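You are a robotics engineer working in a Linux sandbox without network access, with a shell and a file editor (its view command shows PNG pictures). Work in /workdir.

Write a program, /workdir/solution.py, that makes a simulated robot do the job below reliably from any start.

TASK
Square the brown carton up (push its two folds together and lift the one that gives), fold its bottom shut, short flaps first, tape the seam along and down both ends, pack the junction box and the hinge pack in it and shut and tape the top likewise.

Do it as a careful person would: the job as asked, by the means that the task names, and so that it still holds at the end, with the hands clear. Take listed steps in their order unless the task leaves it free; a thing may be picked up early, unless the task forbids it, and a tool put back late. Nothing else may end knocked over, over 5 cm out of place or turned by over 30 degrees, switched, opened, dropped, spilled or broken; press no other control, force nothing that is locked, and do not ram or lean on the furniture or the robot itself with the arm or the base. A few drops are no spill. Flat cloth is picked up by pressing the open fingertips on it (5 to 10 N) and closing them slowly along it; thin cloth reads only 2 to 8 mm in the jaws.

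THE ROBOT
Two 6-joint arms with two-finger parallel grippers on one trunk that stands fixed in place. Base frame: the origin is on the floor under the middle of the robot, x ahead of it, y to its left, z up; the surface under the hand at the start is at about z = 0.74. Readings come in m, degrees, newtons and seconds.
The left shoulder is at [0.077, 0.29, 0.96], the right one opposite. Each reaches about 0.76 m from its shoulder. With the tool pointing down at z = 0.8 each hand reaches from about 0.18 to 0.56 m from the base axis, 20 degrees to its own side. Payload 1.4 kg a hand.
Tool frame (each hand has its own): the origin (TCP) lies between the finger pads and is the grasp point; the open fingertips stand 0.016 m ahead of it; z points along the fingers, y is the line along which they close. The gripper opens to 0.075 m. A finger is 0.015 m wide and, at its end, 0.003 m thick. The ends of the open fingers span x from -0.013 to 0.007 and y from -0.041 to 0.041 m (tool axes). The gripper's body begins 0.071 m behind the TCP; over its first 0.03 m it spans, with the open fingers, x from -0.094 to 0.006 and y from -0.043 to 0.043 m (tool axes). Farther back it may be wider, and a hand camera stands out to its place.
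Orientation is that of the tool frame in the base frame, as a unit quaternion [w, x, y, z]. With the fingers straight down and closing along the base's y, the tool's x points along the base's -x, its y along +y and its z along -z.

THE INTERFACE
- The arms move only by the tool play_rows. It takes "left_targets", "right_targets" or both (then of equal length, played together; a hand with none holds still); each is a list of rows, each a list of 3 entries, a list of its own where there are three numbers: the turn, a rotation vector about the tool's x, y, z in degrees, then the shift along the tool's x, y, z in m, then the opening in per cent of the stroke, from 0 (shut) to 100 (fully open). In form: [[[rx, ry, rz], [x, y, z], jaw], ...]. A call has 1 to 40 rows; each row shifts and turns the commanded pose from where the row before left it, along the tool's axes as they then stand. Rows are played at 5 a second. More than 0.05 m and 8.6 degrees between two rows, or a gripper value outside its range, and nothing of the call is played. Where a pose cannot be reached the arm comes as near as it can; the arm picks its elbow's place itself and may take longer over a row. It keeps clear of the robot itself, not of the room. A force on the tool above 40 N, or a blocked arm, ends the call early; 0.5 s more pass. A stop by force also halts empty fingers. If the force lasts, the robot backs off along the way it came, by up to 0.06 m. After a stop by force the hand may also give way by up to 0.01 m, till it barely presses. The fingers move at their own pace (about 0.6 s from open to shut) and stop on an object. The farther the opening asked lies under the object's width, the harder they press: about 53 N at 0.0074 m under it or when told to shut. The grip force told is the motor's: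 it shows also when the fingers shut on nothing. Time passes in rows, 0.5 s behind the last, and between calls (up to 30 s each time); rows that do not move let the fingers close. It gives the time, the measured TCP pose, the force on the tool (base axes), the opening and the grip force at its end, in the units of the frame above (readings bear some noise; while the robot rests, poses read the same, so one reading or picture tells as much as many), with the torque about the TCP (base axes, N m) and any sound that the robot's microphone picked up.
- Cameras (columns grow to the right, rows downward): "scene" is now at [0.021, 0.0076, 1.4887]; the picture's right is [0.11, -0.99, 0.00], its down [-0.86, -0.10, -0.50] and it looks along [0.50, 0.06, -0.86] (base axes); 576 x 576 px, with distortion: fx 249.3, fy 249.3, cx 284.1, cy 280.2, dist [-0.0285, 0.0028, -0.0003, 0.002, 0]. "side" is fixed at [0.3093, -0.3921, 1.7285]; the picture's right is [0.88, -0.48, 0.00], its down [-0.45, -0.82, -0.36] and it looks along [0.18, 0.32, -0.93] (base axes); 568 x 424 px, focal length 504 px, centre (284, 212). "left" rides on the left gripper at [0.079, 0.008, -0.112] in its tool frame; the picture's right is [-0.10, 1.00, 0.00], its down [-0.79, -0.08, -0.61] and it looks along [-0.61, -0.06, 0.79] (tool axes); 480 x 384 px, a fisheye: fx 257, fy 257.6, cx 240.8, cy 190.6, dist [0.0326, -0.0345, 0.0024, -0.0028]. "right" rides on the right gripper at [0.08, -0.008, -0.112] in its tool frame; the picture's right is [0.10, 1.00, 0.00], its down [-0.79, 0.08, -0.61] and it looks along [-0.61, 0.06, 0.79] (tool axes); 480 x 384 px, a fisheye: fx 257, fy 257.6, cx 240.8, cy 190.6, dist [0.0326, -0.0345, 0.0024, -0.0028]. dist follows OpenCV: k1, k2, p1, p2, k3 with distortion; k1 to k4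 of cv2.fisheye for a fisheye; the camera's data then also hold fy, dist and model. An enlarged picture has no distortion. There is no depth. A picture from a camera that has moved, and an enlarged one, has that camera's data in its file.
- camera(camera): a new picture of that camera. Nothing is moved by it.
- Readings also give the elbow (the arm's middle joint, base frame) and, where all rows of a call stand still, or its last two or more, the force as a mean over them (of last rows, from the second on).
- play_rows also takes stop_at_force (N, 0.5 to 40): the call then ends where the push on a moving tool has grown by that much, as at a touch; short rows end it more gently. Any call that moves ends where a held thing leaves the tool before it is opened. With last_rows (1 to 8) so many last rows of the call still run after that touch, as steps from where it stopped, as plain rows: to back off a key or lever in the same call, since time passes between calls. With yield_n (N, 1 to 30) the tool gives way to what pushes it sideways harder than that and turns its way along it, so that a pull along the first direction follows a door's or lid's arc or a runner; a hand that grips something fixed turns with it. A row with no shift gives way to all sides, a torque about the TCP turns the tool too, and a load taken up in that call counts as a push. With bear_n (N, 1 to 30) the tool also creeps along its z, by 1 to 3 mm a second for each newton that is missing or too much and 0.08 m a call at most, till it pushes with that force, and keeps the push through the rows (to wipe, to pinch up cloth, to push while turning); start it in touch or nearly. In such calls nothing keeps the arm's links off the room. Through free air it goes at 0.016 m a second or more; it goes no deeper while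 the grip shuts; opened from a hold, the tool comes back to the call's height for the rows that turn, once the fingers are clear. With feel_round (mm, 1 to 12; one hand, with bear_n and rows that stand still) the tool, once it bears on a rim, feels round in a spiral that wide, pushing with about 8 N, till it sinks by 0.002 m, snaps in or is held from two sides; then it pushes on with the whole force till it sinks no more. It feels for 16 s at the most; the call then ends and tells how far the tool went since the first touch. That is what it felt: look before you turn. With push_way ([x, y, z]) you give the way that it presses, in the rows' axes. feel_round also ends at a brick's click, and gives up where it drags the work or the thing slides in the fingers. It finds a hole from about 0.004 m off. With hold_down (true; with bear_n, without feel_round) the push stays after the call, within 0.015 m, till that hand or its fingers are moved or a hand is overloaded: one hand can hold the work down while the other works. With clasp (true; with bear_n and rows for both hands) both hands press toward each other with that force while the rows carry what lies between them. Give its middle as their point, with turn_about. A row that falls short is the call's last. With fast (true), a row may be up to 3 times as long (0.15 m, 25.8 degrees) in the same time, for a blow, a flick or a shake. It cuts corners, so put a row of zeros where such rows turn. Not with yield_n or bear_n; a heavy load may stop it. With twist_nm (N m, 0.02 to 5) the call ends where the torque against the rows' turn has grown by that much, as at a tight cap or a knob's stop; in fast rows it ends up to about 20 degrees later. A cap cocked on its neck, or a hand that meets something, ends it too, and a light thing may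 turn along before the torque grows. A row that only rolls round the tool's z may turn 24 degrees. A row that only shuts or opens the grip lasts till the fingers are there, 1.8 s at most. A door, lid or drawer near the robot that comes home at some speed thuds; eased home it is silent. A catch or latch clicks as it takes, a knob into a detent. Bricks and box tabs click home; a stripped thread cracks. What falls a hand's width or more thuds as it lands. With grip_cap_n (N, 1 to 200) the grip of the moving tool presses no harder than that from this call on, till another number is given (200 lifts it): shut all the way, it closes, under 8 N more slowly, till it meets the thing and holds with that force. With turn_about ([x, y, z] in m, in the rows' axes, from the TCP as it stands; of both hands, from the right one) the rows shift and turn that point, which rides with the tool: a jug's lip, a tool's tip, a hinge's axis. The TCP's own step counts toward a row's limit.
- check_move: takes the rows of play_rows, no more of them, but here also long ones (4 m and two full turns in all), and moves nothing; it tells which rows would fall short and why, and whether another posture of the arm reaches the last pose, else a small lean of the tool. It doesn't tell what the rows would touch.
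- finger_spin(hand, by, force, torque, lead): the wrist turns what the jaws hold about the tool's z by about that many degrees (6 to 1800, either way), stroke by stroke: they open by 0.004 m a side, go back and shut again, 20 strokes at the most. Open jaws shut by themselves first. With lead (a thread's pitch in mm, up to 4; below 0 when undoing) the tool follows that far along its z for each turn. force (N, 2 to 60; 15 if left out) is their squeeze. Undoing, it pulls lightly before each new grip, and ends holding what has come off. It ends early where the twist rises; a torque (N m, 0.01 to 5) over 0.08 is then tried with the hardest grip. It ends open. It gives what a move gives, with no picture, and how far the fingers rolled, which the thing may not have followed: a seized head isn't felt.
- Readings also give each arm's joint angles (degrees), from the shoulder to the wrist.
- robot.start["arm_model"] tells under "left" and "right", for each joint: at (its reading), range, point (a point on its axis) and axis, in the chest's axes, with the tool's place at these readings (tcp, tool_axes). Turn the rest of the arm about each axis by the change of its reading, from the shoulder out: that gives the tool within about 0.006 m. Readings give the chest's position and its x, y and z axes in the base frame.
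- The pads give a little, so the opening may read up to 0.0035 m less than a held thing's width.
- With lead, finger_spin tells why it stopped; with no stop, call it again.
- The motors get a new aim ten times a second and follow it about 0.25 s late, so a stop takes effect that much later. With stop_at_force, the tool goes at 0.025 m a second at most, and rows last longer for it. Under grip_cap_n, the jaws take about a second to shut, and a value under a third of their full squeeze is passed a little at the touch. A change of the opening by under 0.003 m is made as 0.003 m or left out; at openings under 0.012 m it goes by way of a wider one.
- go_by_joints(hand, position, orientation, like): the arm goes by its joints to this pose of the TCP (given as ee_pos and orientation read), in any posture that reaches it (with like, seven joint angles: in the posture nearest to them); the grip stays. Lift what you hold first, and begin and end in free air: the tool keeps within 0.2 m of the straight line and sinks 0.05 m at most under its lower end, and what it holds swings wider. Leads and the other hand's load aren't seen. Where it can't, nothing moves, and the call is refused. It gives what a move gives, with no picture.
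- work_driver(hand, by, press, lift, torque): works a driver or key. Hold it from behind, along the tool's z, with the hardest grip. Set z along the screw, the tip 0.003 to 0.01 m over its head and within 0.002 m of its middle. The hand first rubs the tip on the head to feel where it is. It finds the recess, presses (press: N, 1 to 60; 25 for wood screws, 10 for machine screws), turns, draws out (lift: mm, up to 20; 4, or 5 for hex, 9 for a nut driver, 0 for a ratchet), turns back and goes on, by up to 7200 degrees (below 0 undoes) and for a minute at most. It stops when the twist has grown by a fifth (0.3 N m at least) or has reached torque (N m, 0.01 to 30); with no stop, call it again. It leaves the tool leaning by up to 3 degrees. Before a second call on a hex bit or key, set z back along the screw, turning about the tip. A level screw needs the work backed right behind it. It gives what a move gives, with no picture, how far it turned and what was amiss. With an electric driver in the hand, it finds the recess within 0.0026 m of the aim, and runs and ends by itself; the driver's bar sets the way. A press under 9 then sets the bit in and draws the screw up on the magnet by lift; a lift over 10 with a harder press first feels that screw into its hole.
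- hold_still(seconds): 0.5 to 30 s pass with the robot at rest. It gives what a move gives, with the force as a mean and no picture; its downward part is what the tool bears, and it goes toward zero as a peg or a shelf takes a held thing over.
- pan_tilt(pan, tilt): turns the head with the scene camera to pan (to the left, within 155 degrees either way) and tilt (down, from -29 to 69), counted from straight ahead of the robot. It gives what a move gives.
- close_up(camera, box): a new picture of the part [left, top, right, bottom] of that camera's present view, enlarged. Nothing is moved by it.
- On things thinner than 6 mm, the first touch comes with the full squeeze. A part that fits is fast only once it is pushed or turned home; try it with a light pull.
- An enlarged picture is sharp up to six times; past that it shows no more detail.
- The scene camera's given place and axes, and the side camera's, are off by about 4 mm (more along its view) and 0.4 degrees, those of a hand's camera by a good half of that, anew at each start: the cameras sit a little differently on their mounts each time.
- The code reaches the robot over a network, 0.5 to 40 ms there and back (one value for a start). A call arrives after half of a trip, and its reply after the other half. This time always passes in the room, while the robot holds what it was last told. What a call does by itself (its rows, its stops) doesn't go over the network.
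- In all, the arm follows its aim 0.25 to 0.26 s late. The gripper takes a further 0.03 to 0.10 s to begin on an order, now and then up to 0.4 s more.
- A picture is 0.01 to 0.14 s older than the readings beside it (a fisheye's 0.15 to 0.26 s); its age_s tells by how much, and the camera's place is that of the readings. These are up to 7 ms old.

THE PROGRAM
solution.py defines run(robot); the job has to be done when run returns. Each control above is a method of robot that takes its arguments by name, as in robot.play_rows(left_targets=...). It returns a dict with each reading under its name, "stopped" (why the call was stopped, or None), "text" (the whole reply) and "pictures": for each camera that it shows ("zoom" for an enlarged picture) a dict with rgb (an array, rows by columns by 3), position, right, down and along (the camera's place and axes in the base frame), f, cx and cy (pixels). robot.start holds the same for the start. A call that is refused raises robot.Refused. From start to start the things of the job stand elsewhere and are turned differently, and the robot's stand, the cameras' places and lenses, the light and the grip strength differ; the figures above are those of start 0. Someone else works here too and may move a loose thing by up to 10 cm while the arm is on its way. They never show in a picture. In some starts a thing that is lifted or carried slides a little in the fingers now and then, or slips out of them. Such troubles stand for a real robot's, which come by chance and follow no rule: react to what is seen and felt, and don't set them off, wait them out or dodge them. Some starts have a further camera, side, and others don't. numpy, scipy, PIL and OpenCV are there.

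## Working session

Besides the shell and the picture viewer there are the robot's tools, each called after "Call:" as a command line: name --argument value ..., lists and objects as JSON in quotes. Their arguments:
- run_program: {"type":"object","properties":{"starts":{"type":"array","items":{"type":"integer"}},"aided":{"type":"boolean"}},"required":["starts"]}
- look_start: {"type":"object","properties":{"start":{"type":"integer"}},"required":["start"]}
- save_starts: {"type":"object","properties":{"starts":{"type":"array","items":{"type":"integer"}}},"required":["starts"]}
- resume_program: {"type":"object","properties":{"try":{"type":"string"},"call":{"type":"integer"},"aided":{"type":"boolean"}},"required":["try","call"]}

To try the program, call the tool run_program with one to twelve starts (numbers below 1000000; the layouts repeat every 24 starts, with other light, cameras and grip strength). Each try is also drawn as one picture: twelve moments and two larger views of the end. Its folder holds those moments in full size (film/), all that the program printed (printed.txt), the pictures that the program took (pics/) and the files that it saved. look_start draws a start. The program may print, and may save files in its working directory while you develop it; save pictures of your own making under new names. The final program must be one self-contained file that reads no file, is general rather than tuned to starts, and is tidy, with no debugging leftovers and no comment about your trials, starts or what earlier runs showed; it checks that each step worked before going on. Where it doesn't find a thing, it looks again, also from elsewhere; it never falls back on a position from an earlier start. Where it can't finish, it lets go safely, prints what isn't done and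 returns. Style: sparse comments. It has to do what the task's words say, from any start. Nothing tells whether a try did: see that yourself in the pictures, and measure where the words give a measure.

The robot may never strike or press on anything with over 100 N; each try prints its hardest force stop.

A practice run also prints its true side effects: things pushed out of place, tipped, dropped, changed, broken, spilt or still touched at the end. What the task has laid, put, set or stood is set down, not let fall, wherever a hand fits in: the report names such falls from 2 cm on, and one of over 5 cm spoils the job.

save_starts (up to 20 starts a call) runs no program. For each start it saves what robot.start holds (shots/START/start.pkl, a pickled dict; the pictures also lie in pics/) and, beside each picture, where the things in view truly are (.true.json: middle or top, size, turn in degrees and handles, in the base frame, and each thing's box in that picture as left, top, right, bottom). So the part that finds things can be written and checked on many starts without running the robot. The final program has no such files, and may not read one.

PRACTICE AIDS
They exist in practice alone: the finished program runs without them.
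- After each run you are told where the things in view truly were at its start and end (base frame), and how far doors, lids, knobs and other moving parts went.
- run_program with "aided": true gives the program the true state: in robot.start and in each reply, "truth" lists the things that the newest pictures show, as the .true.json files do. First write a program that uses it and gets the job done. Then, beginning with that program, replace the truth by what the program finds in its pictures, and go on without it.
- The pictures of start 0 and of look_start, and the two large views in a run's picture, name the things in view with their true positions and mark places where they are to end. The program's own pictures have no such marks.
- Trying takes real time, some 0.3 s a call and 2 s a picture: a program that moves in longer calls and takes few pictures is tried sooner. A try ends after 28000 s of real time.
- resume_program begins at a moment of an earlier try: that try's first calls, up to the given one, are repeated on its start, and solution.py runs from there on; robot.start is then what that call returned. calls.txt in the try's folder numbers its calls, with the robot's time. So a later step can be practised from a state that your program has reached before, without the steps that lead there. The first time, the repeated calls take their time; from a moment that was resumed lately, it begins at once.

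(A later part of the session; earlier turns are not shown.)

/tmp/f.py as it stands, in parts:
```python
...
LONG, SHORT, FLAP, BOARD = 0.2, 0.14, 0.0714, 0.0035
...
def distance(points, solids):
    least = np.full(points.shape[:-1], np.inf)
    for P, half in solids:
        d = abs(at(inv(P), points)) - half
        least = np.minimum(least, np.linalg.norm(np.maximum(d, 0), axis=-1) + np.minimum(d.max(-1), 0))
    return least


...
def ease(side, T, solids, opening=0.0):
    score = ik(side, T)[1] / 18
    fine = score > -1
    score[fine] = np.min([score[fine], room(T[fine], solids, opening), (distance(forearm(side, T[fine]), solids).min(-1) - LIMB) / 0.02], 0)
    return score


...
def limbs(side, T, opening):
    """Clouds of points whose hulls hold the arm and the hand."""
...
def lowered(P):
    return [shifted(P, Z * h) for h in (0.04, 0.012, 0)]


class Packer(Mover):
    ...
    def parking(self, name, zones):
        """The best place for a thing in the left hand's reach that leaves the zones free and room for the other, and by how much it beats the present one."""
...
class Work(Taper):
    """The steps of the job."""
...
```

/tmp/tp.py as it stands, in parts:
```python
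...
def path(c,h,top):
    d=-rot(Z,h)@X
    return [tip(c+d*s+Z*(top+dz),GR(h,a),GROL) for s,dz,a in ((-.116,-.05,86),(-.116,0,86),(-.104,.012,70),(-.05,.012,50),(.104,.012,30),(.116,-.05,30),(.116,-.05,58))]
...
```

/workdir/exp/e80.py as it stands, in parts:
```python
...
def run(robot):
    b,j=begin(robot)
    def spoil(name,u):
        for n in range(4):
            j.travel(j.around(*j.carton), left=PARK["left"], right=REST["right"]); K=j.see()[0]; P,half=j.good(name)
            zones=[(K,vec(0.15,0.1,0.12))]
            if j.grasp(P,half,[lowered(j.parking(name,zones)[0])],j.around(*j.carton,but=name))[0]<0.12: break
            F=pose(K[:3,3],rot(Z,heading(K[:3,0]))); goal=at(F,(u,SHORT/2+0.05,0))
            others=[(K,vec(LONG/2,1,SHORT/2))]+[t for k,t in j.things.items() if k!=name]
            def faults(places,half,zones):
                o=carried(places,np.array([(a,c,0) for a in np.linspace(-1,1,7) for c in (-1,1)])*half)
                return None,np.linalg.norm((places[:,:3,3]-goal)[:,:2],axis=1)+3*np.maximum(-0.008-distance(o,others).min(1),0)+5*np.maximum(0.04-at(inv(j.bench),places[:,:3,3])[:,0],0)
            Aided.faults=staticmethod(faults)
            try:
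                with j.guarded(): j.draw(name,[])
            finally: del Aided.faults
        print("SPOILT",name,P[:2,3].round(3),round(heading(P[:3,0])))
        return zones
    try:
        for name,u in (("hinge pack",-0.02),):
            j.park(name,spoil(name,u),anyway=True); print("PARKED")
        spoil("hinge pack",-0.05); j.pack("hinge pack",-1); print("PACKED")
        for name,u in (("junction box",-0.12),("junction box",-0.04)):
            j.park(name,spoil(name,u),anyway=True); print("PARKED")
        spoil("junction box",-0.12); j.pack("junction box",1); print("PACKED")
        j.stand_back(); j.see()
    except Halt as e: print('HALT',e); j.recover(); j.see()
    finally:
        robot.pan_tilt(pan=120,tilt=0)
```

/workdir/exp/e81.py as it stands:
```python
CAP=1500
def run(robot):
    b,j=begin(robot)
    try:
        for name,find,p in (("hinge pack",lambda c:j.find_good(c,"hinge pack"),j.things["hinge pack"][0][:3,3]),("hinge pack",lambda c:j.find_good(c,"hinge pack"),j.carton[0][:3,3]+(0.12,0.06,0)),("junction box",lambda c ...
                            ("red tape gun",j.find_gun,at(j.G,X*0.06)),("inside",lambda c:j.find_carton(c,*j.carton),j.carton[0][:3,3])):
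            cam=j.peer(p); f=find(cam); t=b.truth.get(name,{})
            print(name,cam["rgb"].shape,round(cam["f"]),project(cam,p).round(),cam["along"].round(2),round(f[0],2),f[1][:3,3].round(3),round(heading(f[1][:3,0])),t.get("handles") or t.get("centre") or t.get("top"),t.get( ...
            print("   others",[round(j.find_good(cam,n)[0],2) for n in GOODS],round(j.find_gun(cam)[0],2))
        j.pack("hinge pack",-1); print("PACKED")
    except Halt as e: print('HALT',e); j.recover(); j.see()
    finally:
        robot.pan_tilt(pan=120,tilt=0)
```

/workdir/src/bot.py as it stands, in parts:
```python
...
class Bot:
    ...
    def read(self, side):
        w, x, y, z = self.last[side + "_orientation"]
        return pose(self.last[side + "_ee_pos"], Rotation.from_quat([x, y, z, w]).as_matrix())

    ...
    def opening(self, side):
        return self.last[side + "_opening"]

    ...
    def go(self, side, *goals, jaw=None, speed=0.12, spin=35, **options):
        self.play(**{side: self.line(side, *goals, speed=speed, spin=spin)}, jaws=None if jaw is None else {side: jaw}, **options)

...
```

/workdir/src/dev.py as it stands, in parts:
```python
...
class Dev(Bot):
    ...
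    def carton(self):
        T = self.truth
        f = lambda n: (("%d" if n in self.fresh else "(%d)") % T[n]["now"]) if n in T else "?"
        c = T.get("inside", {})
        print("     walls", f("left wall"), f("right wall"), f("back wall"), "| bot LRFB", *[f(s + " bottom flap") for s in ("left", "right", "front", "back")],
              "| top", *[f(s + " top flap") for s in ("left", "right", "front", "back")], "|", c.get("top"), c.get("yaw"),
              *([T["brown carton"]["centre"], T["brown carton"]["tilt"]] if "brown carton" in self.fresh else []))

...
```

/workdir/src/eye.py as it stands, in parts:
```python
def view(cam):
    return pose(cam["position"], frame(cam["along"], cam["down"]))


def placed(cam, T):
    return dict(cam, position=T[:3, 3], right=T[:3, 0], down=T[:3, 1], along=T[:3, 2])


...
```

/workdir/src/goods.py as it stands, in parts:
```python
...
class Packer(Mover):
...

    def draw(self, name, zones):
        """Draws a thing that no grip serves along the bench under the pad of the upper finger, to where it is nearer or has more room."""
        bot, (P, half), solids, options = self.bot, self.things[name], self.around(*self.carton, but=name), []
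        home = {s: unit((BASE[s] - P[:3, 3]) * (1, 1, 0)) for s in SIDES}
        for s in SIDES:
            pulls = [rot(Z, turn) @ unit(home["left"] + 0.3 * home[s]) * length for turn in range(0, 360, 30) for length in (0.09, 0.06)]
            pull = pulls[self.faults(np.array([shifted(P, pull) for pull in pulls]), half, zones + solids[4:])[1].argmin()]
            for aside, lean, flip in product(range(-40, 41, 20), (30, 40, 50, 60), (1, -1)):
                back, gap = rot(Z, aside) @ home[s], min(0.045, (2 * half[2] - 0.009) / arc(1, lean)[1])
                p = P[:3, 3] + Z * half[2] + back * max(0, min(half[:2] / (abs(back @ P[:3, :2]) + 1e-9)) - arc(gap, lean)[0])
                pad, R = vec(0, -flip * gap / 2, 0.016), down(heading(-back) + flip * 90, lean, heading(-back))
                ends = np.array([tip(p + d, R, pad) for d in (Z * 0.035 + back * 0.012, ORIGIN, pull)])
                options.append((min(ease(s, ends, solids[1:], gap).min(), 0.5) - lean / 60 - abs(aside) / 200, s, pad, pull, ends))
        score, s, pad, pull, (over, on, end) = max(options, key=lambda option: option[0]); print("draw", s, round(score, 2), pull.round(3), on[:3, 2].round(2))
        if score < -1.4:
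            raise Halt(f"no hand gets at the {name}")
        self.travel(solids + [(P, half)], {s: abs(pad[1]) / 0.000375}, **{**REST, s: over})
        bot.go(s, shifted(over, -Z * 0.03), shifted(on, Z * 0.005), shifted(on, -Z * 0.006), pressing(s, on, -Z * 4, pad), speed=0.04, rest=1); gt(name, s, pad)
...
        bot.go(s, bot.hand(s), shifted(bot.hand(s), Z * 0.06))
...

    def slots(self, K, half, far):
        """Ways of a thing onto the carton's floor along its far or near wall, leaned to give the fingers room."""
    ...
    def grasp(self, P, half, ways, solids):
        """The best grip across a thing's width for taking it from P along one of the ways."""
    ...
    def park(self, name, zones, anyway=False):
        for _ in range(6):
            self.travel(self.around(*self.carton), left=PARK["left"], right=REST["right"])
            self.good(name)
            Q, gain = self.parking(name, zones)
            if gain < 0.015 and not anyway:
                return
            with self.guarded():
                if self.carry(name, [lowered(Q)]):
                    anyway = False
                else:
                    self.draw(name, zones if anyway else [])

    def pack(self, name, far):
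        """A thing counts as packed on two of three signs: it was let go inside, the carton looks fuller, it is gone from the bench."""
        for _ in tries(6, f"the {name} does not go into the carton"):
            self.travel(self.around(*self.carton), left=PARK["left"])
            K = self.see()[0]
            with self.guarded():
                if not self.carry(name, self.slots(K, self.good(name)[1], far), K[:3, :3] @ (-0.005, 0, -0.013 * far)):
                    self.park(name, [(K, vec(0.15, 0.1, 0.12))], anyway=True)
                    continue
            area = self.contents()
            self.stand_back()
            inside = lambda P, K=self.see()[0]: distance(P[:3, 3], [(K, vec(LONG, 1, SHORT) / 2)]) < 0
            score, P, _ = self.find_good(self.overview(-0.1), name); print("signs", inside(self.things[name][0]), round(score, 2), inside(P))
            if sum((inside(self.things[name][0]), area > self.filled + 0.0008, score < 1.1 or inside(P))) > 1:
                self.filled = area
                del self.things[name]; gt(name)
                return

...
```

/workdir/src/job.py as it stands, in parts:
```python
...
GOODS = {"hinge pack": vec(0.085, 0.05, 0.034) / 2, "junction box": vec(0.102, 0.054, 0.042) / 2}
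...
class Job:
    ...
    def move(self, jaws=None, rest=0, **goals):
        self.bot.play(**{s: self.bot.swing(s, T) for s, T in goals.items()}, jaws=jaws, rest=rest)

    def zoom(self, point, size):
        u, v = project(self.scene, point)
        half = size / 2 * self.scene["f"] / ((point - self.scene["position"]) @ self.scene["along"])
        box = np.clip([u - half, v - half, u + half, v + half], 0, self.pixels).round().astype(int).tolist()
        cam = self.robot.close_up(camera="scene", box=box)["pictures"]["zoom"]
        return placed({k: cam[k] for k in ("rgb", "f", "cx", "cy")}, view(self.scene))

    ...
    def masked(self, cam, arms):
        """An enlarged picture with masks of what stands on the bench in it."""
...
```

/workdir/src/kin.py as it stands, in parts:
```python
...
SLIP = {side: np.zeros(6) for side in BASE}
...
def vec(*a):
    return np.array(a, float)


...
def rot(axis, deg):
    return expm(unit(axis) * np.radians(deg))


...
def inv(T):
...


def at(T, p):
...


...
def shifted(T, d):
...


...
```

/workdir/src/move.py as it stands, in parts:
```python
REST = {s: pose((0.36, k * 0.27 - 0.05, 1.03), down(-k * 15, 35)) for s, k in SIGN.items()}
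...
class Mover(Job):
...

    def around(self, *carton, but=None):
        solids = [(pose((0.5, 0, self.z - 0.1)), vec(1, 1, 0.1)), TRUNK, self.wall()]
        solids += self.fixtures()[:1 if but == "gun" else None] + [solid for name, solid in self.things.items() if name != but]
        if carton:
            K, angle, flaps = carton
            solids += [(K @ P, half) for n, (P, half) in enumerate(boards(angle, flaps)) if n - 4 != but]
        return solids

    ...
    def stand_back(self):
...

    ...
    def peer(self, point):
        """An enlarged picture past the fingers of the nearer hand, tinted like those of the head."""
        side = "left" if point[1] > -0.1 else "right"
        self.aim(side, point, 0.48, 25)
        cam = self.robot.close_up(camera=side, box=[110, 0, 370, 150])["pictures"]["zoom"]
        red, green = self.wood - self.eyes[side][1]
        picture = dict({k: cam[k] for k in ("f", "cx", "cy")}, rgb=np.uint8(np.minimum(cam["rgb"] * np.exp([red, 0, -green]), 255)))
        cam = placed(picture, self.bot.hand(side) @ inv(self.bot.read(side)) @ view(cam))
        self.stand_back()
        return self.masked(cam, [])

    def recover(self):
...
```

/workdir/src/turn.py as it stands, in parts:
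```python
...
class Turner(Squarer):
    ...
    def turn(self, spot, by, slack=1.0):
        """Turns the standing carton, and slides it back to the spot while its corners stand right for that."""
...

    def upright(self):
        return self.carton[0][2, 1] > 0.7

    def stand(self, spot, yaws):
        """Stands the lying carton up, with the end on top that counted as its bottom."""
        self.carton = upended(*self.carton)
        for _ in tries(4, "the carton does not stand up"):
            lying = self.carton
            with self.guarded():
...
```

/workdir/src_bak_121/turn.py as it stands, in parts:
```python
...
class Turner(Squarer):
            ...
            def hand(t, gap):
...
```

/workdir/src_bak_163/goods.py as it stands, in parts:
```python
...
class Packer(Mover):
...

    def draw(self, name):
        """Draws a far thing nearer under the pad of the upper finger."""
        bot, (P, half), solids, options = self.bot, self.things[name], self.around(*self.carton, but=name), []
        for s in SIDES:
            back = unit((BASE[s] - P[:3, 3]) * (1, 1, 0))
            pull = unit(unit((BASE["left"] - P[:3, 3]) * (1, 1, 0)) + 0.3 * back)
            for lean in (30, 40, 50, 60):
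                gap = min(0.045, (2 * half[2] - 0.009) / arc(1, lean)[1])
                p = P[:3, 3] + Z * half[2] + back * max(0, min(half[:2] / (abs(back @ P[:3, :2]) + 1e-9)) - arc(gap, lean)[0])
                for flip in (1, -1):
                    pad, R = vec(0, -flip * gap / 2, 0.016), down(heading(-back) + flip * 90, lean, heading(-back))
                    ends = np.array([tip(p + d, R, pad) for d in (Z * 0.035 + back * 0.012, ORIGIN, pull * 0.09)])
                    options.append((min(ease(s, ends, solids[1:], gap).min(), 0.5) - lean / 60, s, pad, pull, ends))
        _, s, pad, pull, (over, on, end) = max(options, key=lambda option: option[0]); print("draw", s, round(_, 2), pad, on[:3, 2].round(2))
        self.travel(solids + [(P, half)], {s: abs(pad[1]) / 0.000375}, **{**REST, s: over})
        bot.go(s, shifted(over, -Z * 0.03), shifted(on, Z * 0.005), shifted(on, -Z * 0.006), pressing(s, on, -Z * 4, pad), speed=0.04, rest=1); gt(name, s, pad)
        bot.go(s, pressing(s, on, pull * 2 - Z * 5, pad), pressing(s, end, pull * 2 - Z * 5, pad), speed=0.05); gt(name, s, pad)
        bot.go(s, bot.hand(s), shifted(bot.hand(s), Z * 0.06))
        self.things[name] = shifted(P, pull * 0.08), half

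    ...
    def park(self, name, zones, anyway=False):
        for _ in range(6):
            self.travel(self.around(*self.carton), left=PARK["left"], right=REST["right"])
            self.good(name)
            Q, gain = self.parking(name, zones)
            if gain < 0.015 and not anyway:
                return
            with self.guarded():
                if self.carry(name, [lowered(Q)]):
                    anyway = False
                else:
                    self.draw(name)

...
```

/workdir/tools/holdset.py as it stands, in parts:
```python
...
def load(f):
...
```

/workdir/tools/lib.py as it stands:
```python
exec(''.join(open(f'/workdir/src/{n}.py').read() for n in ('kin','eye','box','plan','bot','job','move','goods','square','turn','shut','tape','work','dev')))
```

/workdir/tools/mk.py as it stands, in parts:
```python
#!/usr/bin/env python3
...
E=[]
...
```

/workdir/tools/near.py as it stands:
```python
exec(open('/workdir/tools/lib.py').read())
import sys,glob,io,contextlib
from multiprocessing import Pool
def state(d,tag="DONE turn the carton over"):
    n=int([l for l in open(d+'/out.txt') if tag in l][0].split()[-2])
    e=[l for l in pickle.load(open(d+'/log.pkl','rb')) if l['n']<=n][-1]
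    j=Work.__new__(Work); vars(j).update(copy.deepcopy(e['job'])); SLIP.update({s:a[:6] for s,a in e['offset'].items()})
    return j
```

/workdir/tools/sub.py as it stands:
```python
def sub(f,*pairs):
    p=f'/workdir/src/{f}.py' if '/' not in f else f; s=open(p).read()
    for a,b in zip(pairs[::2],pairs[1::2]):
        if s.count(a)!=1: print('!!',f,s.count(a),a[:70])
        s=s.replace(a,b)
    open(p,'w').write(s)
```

Call:
resume_program --try "165_start112" --call 395 --aided true

```text
start 112: the program ran to its end; ended at 906 s after 77 calls; force stops 1, the hardest at 40 N; side effects: none; picture: runs/166_start112/film.png
truly, at the start (base frame, m): brown carton middle [0.519, -0.291, 0.738], turned -68.0 degrees; junction box middle [0.544, -0.055, 0.757], turned 119.0 degrees; brown carton inside top [0.482, -0.306, 0.81], turned -68.0 degrees; hinge pack middle [0.698, -0.039, 0.753], turned 114.0 degrees; brown carton left bottom flap middle [0.436, -0.292, 0.745], turned to 0.0 degrees (shut 90.0, open 0.0); brown carton front bottom flap middle [0.444, -0.322, 0.738], turned to 0.0 degrees (shut 90.0, open 0.0); brown carton left wall middle [0.508, -0.263, 0.745], turned to 2.0 degrees (shut 90.0, open 0.0); brown carton back bottom flap middle [0.496, -0.451, 0.747], turned to 0.0 degrees (shut 90.0, open 0.0); brown carton left top flap middle [0.58, -0.234, 0.745], turned to 0.0 degrees (shut 90.0, open 0.0); brown carton front top flap middle [0.595, -0.261, 0.738], turned to 0.0 degrees (shut 90.0, open 0.0); brown carton back wall middle [0.571, -0.421, 0.747], turned to 178.0 degrees (shut 90.0, open 0.0); brown carton back top flap middle [0.647, -0.391, 0.747], turned to 0.0 degrees (shut 90.0, open 0.0)
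truly, at the end (base frame, m): brown carton middle [0.585, 0.024, 0.784], turned -75.0 degrees; junction box middle [0.515, 0.221, 0.757], turned 167.0 degrees; brown carton inside top [0.516, 0.005, 0.744], turned -75.0 degrees; hinge pack middle [0.618, 0.094, 0.753], turned -163.0 degrees; brown carton left top flap middle [0.489, 0.101, 0.861], turned to -1.4 degrees (shut 90.0, open 0.0); brown carton back top flap middle [0.449, -0.02, 0.865], turned to 0.8 degrees (shut 90.0, open 0.0); brown carton left wall middle [0.489, 0.1, 0.784], turned to 87.2 degrees (shut 90.0, open 0.0); brown carton front top flap middle [0.584, 0.024, 0.865], turned to 0.5 degrees (shut 90.0, open 0.0); brown carton right top flap middle [0.543, -0.095, 0.861], turned to 0.9 degrees (shut 90.0, open 0.0); brown carton back wall middle [0.448, -0.02, 0.784], turned to 92.8 degrees (shut 90.0, open 0.0); brown carton left bottom flap middle [0.5, 0.066, 0.742], turned to 89.9 degrees (shut 90.0, open 0.0); brown carton right wall middle [0.543, -0.096, 0.784], turned to 87.2 degrees (shut 90.0, open 0.0); brown carton back bottom flap middle [0.483, -0.01, 0.738], turned to 90.2 degrees (shut 90.0, open 0.0); brown carton front bottom flap middle [0.55, 0.015, 0.738], turned to 90.2 degrees (shut 90.0, open 0.0); brown carton right bottom flap middle [0.533, -0.062, 0.742], turned to 89.9 degrees (shut 90.0, open 0.0)
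truly, parts that move: brown carton left bottom flap turns from 90 (shut) to 0 (open) degrees: 0 at the start, 0 to 89.9 on the way, 89.9 at the end; brown carton front bottom flap turns from 90 (shut) to 0 (open) degrees: 0 at the start, 0 to 90.2 on the way, 90.2 at the end; brown carton left wall turns from 90 (shut) to 0 (open) degrees: 2 at the start, 2 to 87.2 on the way, 87.2 at the end; brown carton back bottom flap turns from 90 (shut) to 0 (open) degrees: 0 at the start, 0 to 90.2 on the way, 90.2 at the end; brown carton left top flap turns from 90 (shut) to 0 (open) degrees: 0 at the start, -2.1 to 0 on the way, -1.4 at the end; brown carton front top flap turns from 90 (shut) to 0 (open) degrees: 0 at the start, 0 to 1.1 on the way, 0.5 at the end; brown carton back wall turns from 90 (shut) to 0 (open) degrees: 178 at the start, 92.8 to 178 on the way, 92.8 at the end; brown carton back top flap turns from 90 (shut) to 0 (open) degrees: 0 at the start, 0 to 0.9 on the way, 0.8 at the end
```

```bash
cd /workdir; cat runs/166*/out.txt | cut -c1-170 | grep -v "taken\| down "; python3 - <<'E'
from PIL import Image
import glob
f=[k for k in sorted(glob.glob('/workdir/runs/166_start112/pics/*zoom.png'))][:6]
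W=Image.new('RGB',(460*3,270*2))
for i,k in enumerate(f):
    im=Image.open(k); im.thumbnail((456,266)); W.paste(im,((i%3)*460,(i//3)*270))
W.save('/workdir/v/b.png')
E
```

```text
hinge pack (480, 480, 3) 343 [239. 283.] [ 0.26  0.32 -0.91] 2.46 [0.586 0.082 0.752] 3 [0.586, 0.081, 0.753] -178.0
   others [np.float64(2.46), np.float64(1.76)] 0.0
hinge pack (480, 480, 3) 343 [245. 284.] [ 0.36  0.26 -0.9 ] 2.42 [0.585 0.082 0.752] 3 [0.586, 0.081, 0.753] -178.0
   others [np.float64(2.42), np.float64(1.46)] 0.0
junction box (480, 480, 3) 343 [238. 281.] [ 0.04  0.37 -0.93] 1.73 [0.51  0.218 0.756] 166 [0.515, 0.217, 0.757] 165.0
   others [np.float64(2.43), np.float64(1.73)] 0.0
red tape gun (480, 480, 3) 343 [243. 286.] [ 0.22  0.24 -0.95] 0.87 [ 0.444 -0.655  0.764] 3 [[0.442, -0.654, 0.765]] 2.0
   others [np.float64(0.23), np.float64(1.2)] 0.87
inside (480, 480, 3) 343 [247. 279.] [-0.19 -0.24 -0.95] 0.92 [ 0.514 -0.032  0.783] -43 [0.519, -0.034, 0.744] -44.0
   others [np.float64(1.87), np.float64(1.59)] 0.0
<carton 0.93> [412] see [ 0.518 -0.034] -43 err [-4 3 -1] [0 0 1] a 89/87 f [0 0 0 0]/[ 1 1 1 -1]
!! again hinge pack 0.8084147596359252
<hinge pack 0.92> !! peer 2.44 [0.587 0.082 0.752] 4
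grasp 0.04 1 (0, 24, 0)
!! again hinge pack 0.9238120937347412
<hinge pack 0.92> !! peer 2.42 [0.584 0.083 0.752] 4
grasp -0.09 0 (0, 24, 0)
draw left -0.74 [0.023 0.055 0.   ] [ 0.5  -0.02 -0.87]
431 hinge pack 586,81,753 -178.0 0 pad 4,-4,35 F -2,0,12 
432 hinge pack 588,83,753 -179.0 0 pad 26,68,24 F -2,-2,7 
!! again hinge pack 0.809028148651123
<hinge pack 0.81> !! peer 2.43 [0.581 0.088 0.752] 0
grasp -0.09 0 (0, 24, 0)
draw left -0.74 [0.023 0.056 0.   ] [ 0.5  -0.02 -0.87]
444 hinge pack 591,84,753 -177.0 0 pad -8,-6,33 F -1,0,11 
!! stopped stopped in row 8 (left hand): the force on the tool passed its limit at 40 N (the readings are from after the stop); the
!! recover stopped in row 8 (left hand): 
!! again hinge pack 0.7446791529655457
!! moved hinge pack
<hinge pack 0.06> !! peer 0.89 [0.632 0.116 0.752] 109
!! peer 0.98 [0.629 0.115 0.752] 108
HALT the hinge pack is not to be seen
[471] see [0.514 0.006] -74 err [-3 4 -1] [0 0 0] a 88/87 f [0 0 0 0]/[ 0 1 1 -1]
```

View /workdir/v/b.png

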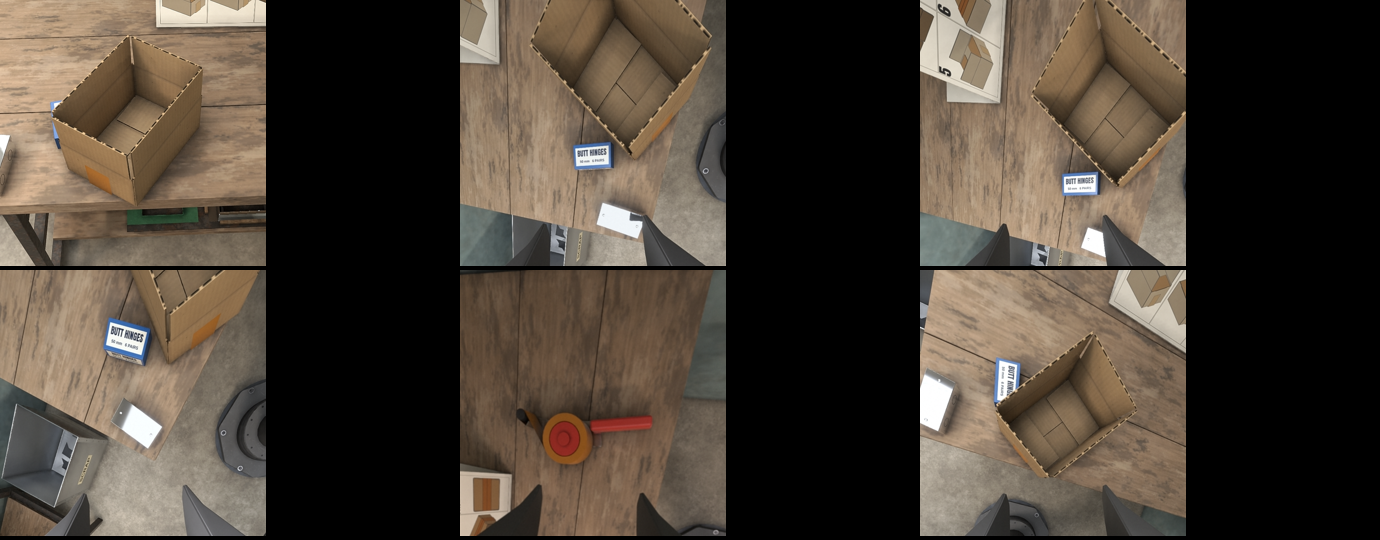

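```bash
cd /workdir && cat > /tmp/t5.py <<'E'
exec(open('/workdir/tools/near.py').read())
def quietly(fn,*a):
    s=io.StringIO()
    with contextlib.redirect_stdout(s):
        try: r=fn(*a)
        except (AttributeError,Halt): r=None
    return r,s.getvalue()
Work.bot=None
runs={}; tot=0; ev=[]
for f in sorted(glob.glob('/workdir/runs/1[3-6]*/out.txt')):
    t=open(f).read()
    if "DONE turn the carton over" in t:
        d=os.path.dirname(f); runs[int(d.split('start')[1])%24]=d; tot+=1
        part=t.split("DONE turn the carton over")[1].split("DONE pack")[0]
        ev+=[(os.path.basename(d),l[:60]) for l in part.split('\n') if '!! recover' in l]
print(tot,ev)
def one(n):
    d=runs[n]; j=state(d); rng=np.random.default_rng(0); K=j.carton[0]; zones=[(K,vec(0.15,0.1,0.12))]; out=[]
    for name in GOODS:
        P0,half=j.things[name]; solids=j.around(*j.carton,but=name); Q,g=j.parking(name,zones); c=np.zeros(3)
        for k in range(60):
            P=shifted(P0,rot(Z,rng.uniform(0,360))@X*rng.uniform(0.05,0.1)); b=at(inv(j.bench),P[:3,3])
            edge=at(P,np.array([(u,v,-1) for u in np.linspace(-1,1,11) for v in (-1,1)])*half)
            if b[0]<0.03 or b[1]>-0.03 or distance(edge,[(K,vec(LONG/2+BOARD,1,SHORT/2+BOARD)),j.leaflet]+[t for k,t in j.things.items() if k!=name]).min()<0.003: continue
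            j.things[name]=P,half
            if quietly(j.grasp,P,half,[lowered(Q)],solids)[0][0]>=0.2: c[0]+=1; continue
            t=quietly(j.draw,name,zones)[1]; sc=float(t.split()[2]); lean=np.degrees(np.arccos(-float(t.split('[')[2].split(']')[0].split()[2])))
            c[1 if sc+lean/60>0.1 else 2]+=1
        out.append(c.astype(int)); del j.things[name]
    return n,out
with Pool(2) as p:
    R=p.map(one,sorted(runs))
print(*[f"{n}:{o[0]}{o[1]}" for n,o in R]); print(np.sum([o for n,o in R],0))
E
time python3 /tmp/t5.py
```

```text
29 [('135_start133', '!! recover stopped in row 5 (left hand): '), ('135_start136', '!! recover the thing has been moved'), ('146_start187', '!! recover stopped in row 3 (left hand): '), ('146_start187', '!! recover the thing has been moved')]
1:[49  5  1][45  0  0] 3:[44  6  0][56  0  0] 4:[23 28  3][60  0  0] 6:[14  2  0][58  0  0] 7:[10  4  5][29  0  0] 10:[47  3  0][60  0  0] 11:[56  2  0][37  0  0] 12:[42  8  1][38  0  0] 13:[11 29  0][60  0  0] 14:[39  0  0][60  0  0] 15:[22  0  0][54  0  0] 16:[21  4  4][27  0  0] 17:[28 14  2][60  0  0] 18:[48  8  1][51  0  0] 19:[46  1  0][60  0  0] 20:[45  5  1][43  0  0] 21:[48  4  0][60  0  0] 22:[12 33 11][58  0  0]
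[[605 156  29]
 [916   0   0]]
real	1m20.075s
user	2m29.320s
sys	0m0.601s
```

```bash
cd /workdir && python3 - <<'E'
exec(open('tools/sub.py').read())
sub('/workdir/src/turn.py','''    def upright(self):
        return self.carton[0][2, 1] > 0.7

''','')
sub('/workdir/src/move.py','''    def around(self''','''    def upright(self):
        return self.carton[0][2, 1] > 0.7

    def block(self, margin=0.0):
        """The room that the open carton takes while it stands."""
        return [(self.carton[0], vec(LONG, 0.24, SHORT) / 2 + margin)] if self.upright() else []

    def around(self''',
'''        side = "left" if point[1] > -0.1 else "right"
''','''        bot, side = self.bot, "left" if point[1] > -0.1 else "right"
''',
'box=[110, 0, 370, 150]','box=[110, 0, 370, 260]',
'''        cam = placed(picture, self.bot.hand(side) @ inv(self.bot.read(side)) @ view(cam))
        self.stand_back()
        return self.masked(cam, [])
''','''        cam = self.masked(placed(picture, bot.hand(side) @ inv(bot.read(side)) @ view(cam)), limbs(side, bot.hand(side), bot.opening(side))[:3])
        self.stand_back()
        return cam
''')
sub('/workdir/src/goods.py','def draw(self, name, zones):','def draw(self, name):',
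'half, zones + solids[4:])','half, solids[4:] + self.block(0.045))',
'ease(s, ends, solids[1:], gap)','ease(s, ends, solids[1:] + self.block(), gap)',
'if score < -1.4:','if score < -2.5:',
'''**{**REST, s: over})
        bot.go(s, shifted(over, -Z * 0.03),''','''**{**REST, s: shifted(over, pull * self.upright())})
        bot.go(s, over, shifted(over, -Z * 0.03),''',
'self.draw(name, zones if anyway else [])','self.draw(name)',
'[(K, vec(0.15, 0.1, 0.12))], anyway','self.block(0.045), anyway')
E
sed -i 's/j.draw(name,\[\])/j.draw(name)/' exp/e80.py; python3 tools/mk.py exp/e81.py 165_start112 395
```

```text
(no output)
```

Call:
resume_program --try "165_start112" --call 395 --aided true

```text
start 112: the program ran to its end; ended at 897 s after 73 calls; force stops 0; side effects: none; picture: runs/167_start112/film.png
truly, at the start (base frame, m): brown carton middle [0.519, -0.291, 0.738], turned -68.0 degrees; junction box middle [0.544, -0.055, 0.757], turned 119.0 degrees; brown carton inside top [0.482, -0.306, 0.81], turned -68.0 degrees; hinge pack middle [0.698, -0.039, 0.753], turned 114.0 degrees; brown carton left bottom flap middle [0.436, -0.292, 0.745], turned to 0.0 degrees (shut 90.0, open 0.0); brown carton front bottom flap middle [0.444, -0.322, 0.738], turned to 0.0 degrees (shut 90.0, open 0.0); brown carton left wall middle [0.508, -0.263, 0.745], turned to 2.0 degrees (shut 90.0, open 0.0); brown carton back bottom flap middle [0.496, -0.451, 0.747], turned to 0.0 degrees (shut 90.0, open 0.0); brown carton left top flap middle [0.58, -0.234, 0.745], turned to 0.0 degrees (shut 90.0, open 0.0); brown carton front top flap middle [0.595, -0.261, 0.738], turned to 0.0 degrees (shut 90.0, open 0.0); brown carton back wall middle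 [0.571, -0.421, 0.747], turned to 178.0 degrees (shut 90.0, open 0.0); brown carton back top flap middle [0.647, -0.391, 0.747], turned to 0.0 degrees (shut 90.0, open 0.0)
truly, at the end (base frame, m): brown carton middle [0.564, 0.015, 0.784], turned -44.0 degrees; junction box middle [0.515, 0.217, 0.757], turned 165.0 degrees; brown carton inside top [0.515, -0.037, 0.744], turned -44.0 degrees; hinge pack middle [0.476, -0.047, 0.76], turned 139.0 degrees
truly, parts that move: brown carton left bottom flap turns from 90 (shut) to 0 (open) degrees: 0 at the start, 0 to 89.9 on the way, 89.8 at the end; brown carton front bottom flap turns from 90 (shut) to 0 (open) degrees: 0 at the start, 0 to 90.2 on the way, 90.2 at the end; brown carton left wall turns from 90 (shut) to 0 (open) degrees: 2 at the start, 2 to 87.2 on the way, 87.2 at the end; brown carton back bottom flap turns from 90 (shut) to 0 (open) degrees: 0 at the start, 0 to 90.2 on the way, 90.2 at the end; brown carton left top flap turns from 90 (shut) to 0 (open) degrees: 0 at the start, -1.7 to 8.5 on the way, -1.4 at the end; brown carton front top flap turns from 90 (shut) to 0 (open) degrees: 0 at the start, 0 to 1.1 on the way, 1.1 at the end; brown carton back wall turns from 90 (shut) to 0 (open) degrees: 178 at the start, 92.8 to 178 on the way, 92.8 at the end; brown carton back top flap turns from 90 (shut) to 0 (open) degrees: 0 at the start, -1.5 to 0.9 on the way, -1.5 at the end
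```

```bash
cd /workdir; cat runs/167*/out.txt | cut -c1-150 | grep -v "taken\| down "; python3 - <<'E'
from PIL import Image
import glob
f=[k for k in sorted(glob.glob('/workdir/runs/167_start112/pics/*zoom.png'))][1:6]
W=Image.new('RGB',(270*5,270))
for i,k in enumerate(f):
    im=Image.open(k); im.thumbnail((266,266)); W.paste(im,(i*270,0))
W.save('/workdir/v/b.png')
E
```

```text
hinge pack (480, 480, 3) 343 [239. 204.] [ 0.26  0.32 -0.91] 2.44 [0.586 0.082 0.752] 3 [0.586, 0.081, 0.753] -178.0
   others [np.float64(2.44), np.float64(1.68)] 0.0
hinge pack (480, 480, 3) 343 [241. 205.] [ 0.35  0.26 -0.9 ] 2.42 [0.585 0.082 0.752] 4 [0.586, 0.081, 0.753] -178.0
   others [np.float64(2.42), np.float64(0.85)] 0.0
junction box (480, 480, 3) 343 [240. 201.] [ 0.04  0.37 -0.93] 1.71 [0.512 0.219 0.756] 167 [0.515, 0.217, 0.757] 165.0
   others [np.float64(2.43), np.float64(1.71)] 0.0
red tape gun (480, 480, 3) 343 [244. 206.] [ 0.23  0.24 -0.94] 0.87 [ 0.444 -0.655  0.764] 3 [[0.442, -0.654, 0.765]] 2.0
   others [np.float64(-0.88), np.float64(0.64)] 0.87
inside (480, 480, 3) 343 [248. 199.] [-0.19 -0.23 -0.95] 0.92 [ 0.514 -0.033  0.783] -43 [0.519, -0.034, 0.744] -44.0
   others [np.float64(1.87), np.float64(1.61)] 0.0
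<carton 0.92> [412] see [ 0.518 -0.034] -43 err [-4 3 -1] [0 0 1] a 89/87 f [0 0 0 0]/[ 1 1 1 -1]
!! again hinge pack 0.9240224385261535
<hinge pack 0.92> !! peer 2.44 [0.588 0.081 0.752] 4
grasp 0.0 1 (0, 24, 0)
!! again hinge pack 0.9251903915405273
<hinge pack 0.92> !! peer 2.43 [0.586 0.082 0.752] 4
grasp -0.07 0 (-0.012, 24, 0)
draw left -0.78 [0.023 0.055 0.   ] [ 0.23 -0.44 -0.87]
431 hinge pack 586,81,753 -178.0 0 pad 0,4,12 F 1,1,7 
432 hinge pack 605,127,753 -177.0 0 pad 3,11,12 F -8,-4,7 
grasp 0.73 0 (0, 36, 0)
<carton 0.93> [450] see [ 0.518 -0.033] -44 err [-4 4 -1] [0 0 0] a 88/87 f [0 0 0 0]/[ 1 1 1 -1]
grasp 0.28 1 (0, 30, 0)
contents 0.0065
<carton 0.92> [466] see [ 0.513 -0.036] -43 err [-4 4 -1] [0 0 0] a 89/87 f [0 0 0 0]/[ 1 1 -2 -1]
signs True 0.84 True
467 hinge pack -25,-24,34 139.0 4 
PACKED
```

View /workdir/v/b.png

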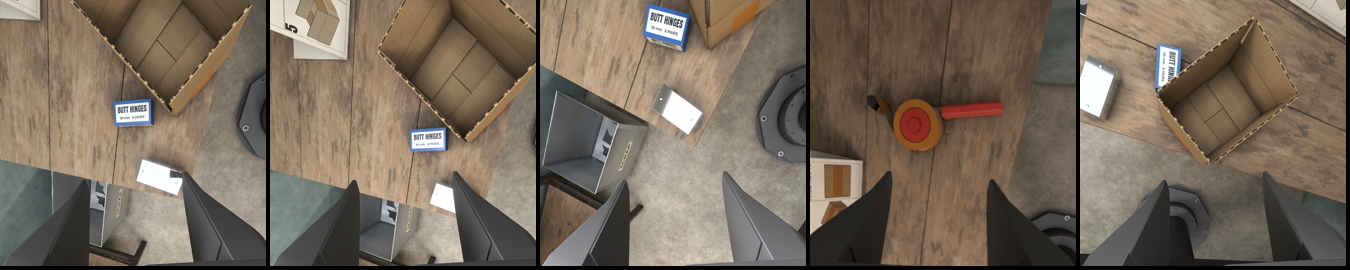

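```bash
cd /workdir && python3 - <<'E'
s=open('exp/e80.py').read()
a=s.index('        for name,u in (("hinge pack",-0.02),):'); b=s.index('        for name,u in (("junction box",-0.12)')
open('exp/e82.py','w').write((s[:a]+s[b:]).replace('zones=[(K,vec(0.15,0.1,0.12))]','zones=j.block(0.045)'))
E
python3 tools/mk.py exp/e82.py 167_start112 467
```

```text
(no output)
```

Call:
resume_program --try "167_start112" --call 467 --aided true

```text
start 112: the program ran to its end; ended at 1334 s after 241 calls; force stops 0; side effects: none; picture: runs/168_start112/film.png
truly, at the start (base frame, m): brown carton middle [0.519, -0.291, 0.738], turned -68.0 degrees; junction box middle [0.544, -0.055, 0.757], turned 119.0 degrees; brown carton inside top [0.482, -0.306, 0.81], turned -68.0 degrees; hinge pack middle [0.698, -0.039, 0.753], turned 114.0 degrees; brown carton left bottom flap middle [0.436, -0.292, 0.745], turned to 0.0 degrees (shut 90.0, open 0.0); brown carton front bottom flap middle [0.444, -0.322, 0.738], turned to 0.0 degrees (shut 90.0, open 0.0); brown carton left wall middle [0.508, -0.263, 0.745], turned to 2.0 degrees (shut 90.0, open 0.0); brown carton back bottom flap middle [0.496, -0.451, 0.747], turned to 0.0 degrees (shut 90.0, open 0.0); brown carton left top flap middle [0.58, -0.234, 0.745], turned to 0.0 degrees (shut 90.0, open 0.0); brown carton front top flap middle [0.595, -0.261, 0.738], turned to 0.0 degrees (shut 90.0, open 0.0); brown carton back wall middle [0.571, -0.421, 0.747], turned to 178.0 degrees (shut 90.0, open 0.0); brown carton back top flap middle [0.647, -0.391, 0.747], turned to 0.0 degrees (shut 90.0, open 0.0)
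truly, at the end (base frame, m): brown carton middle [0.564, 0.015, 0.784], turned -44.0 degrees; junction box middle [0.522, 0.213, 0.757], turned 169.0 degrees; brown carton inside top [0.515, -0.037, 0.744], turned -44.0 degrees; hinge pack middle [0.476, -0.048, 0.76], turned 139.0 degrees; brown carton left top flap middle [0.443, 0.032, 0.861], turned to -1.4 degrees (shut 90.0, open 0.0); brown carton back top flap middle [0.469, -0.094, 0.865], turned to -1.5 degrees (shut 90.0, open 0.0); brown carton left wall middle [0.443, 0.031, 0.784], turned to 87.2 degrees (shut 90.0, open 0.0); brown carton front top flap middle [0.564, 0.015, 0.865], turned to 1.1 degrees (shut 90.0, open 0.0); brown carton back wall middle [0.47, -0.093, 0.784], turned to 92.8 degrees (shut 90.0, open 0.0); brown carton right top flap middle [0.59, -0.109, 0.861], turned to 1.0 degrees (shut 90.0, open 0.0); brown carton left bottom flap middle [0.47, 0.008, 0.742], turned to 89.8 degrees (shut 90.0, open 0.0); brown carton right wall middle [0.591, -0.109, 0.784], turned to 87.2 degrees (shut 90.0, open 0.0); brown carton front bottom flap middle [0.54, -0.011, 0.738], turned to 90.2 degrees (shut 90.0, open 0.0); brown carton back bottom flap middle [0.495, -0.067, 0.738], turned to 90.2 degrees (shut 90.0, open 0.0); brown carton right bottom flap middle [0.564, -0.086, 0.742], turned to 89.9 degrees (shut 90.0, open 0.0); red tape gun middle [0.535, -0.633, 0.765], turned 2.0 degrees
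truly, parts that move: brown carton left bottom flap turns from 90 (shut) to 0 (open) degrees: 0 at the start, 0 to 89.9 on the way, 89.8 at the end; brown carton front bottom flap turns from 90 (shut) to 0 (open) degrees: 0 at the start, 0 to 90.2 on the way, 90.2 at the end; brown carton left wall turns from 90 (shut) to 0 (open) degrees: 2 at the start, 2 to 87.2 on the way, 87.2 at the end; brown carton back bottom flap turns from 90 (shut) to 0 (open) degrees: 0 at the start, 0 to 90.2 on the way, 90.2 at the end; brown carton left top flap turns from 90 (shut) to 0 (open) degrees: 0 at the start, -1.7 to 8.5 on the way, -1.4 at the end; brown carton front top flap turns from 90 (shut) to 0 (open) degrees: 0 at the start, 0 to 1.1 on the way, 1.1 at the end; brown carton back wall turns from 90 (shut) to 0 (open) degrees: 178 at the start, 92.8 to 178 on the way, 92.8 at the end; brown carton back top flap turns from 90 (shut) to 0 (open) degrees: 0 at the start, -1.5 to 0.9 on the way, -1.5 at the end
```

```bash
cd /workdir; cat runs/168*/out.txt | cut -c1-110 | grep -v "taken\| down \| see "
```

```text
grasp 0.99 0 (0, 6, 0)
draw left 0.0 [-0.015 -0.089  0.   ] [ 0.49 -0.09 -0.87]
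472 junction box 515,217,757 165.0 0 pad -15,7,14 F 2,0,4 
473 junction box 497,135,757 170.0 0 pad -17,0,14 F -2,4,7 
grasp 0.02 0 (0, 12, 0)
SPOILT junction box [0.497 0.138] -11
grasp 0.04 0 (0, 12, 0)
draw left 0.0 [0.021 0.056 0.   ] [ 0.47 -0.17 -0.87]
481 junction box 497,134,757 170.0 0 pad -12,12,14 F 2,-1,5 
482 junction box 514,186,757 165.0 0 pad -10,18,15 F -3,-2,5 
grasp 0.93 0 (0, 6, 0)
grasp 0.85 0 (0, 6, 0)
PARKED
grasp 0.83 0 (0, 6, 0)
draw left -0.1 [ 0.031 -0.084  0.   ] [ 0.43 -0.25 -0.87]
516 junction box 524,219,757 171.0 0 pad -13,13,15 F 2,1,6 
517 junction box 556,141,757 172.0 0 pad -15,4,15 F -2,2,5 
grasp 0.84 0 (0, 36, 0)
draw left -0.1 [ 0.013 -0.059  0.   ] [ 0.4  -0.3  -0.87]
523 junction box 558,141,757 171.0 0 pad -13,17,15 F 0,-1,6 
524 junction box 569,84,757 171.0 0 pad -14,14,16 F -4,3,6 
!! again junction box 0.9271025085449218
<junction box 0.93> !! peer 1.73 [0.567 0.087 0.756] 173
grasp -0.1 0 (0, 30, 0)
SPOILT junction box [0.567 0.087] 173
!! again junction box 0.926759603023529
<junction box 0.93> !! peer 1.73 [0.567 0.087 0.756] 172
grasp -0.12 0 (0, 24, 0)
draw left -0.1 [0.035 0.083 0.   ] [ 0.37 -0.34 -0.87]
546 junction box 569,84,757 171.0 0 pad -7,12,15 F -1,0,5 
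547 junction box 602,160,757 171.0 0 pad -5,19,16 F -4,-2,6 
grasp 0.8 0 (0, 30, 0)
PARKED
grasp 0.73 0 (0, 30, 0)
draw left -0.1 [-0.087 -0.024  0.   ] [ 0.41 -0.28 -0.87]
568 junction box 621,154,757 166.0 0 pad -12,16,15 F -2,0,6 
569 junction box 536,131,757 169.0 0 pad -18,14,15 F 5,1,4 
grasp 0.13 0 (0, 30, 0)
draw left 0.0 [-0.059 -0.011  0.   ] [ 0.47 -0.16 -0.87]
575 junction box 536,131,757 169.0 0 pad -12,8,14 F 0,-1,4 
576 junction box 477,124,757 169.0 0 pad -16,6,15 F 4,1,4 
grasp 0.51 0 (-0.024, 54, 0)
draw left 0.0 [0.059 0.008 0.   ] [ 0.46 -0.19 -0.87]
582 junction box 479,123,757 169.0 0 pad -11,13,14 F 2,0,3 
583 junction box 535,128,757 168.0 0 pad -9,15,15 F -4,1,5 
grasp 0.03 0 (0, 30, 0)
SPOILT junction box [0.536 0.131] 167
grasp -1.02 6 (-0.012, 0, 0)
grasp 0.02 0 (0, 30, 0)
draw left 0.0 [-0.016  0.089  0.   ] [ 0.47 -0.17 -0.87]
594 junction box 537,127,757 167.0 0 pad -10,11,14 F 2,0,5 
595 junction box 517,208,757 166.0 0 pad -10,17,15 F 3,-2,3 
grasp 0.94 0 (0, 6, 0)
grasp -1.01 6 (-0.012, 0, 0)
grasp 0.82 0 (0, 6, 0)
grasp -1.01 6 (-0.012, 0, 0)
grasp 0.89 0 (0, 6, 0)
grasp -1.03 6 (-0.012, 0, 0)
grasp 0.86 0 (0, 6, 0)
grasp -1.01 6 (-0.012, 0, 0)
grasp 0.95 0 (0, 6, 0)
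grasp -1.03 6 (-0.012, 0, 0)
grasp 0.88 0 (0, 6, 0)
HALT the junction box does not go into the carton
```

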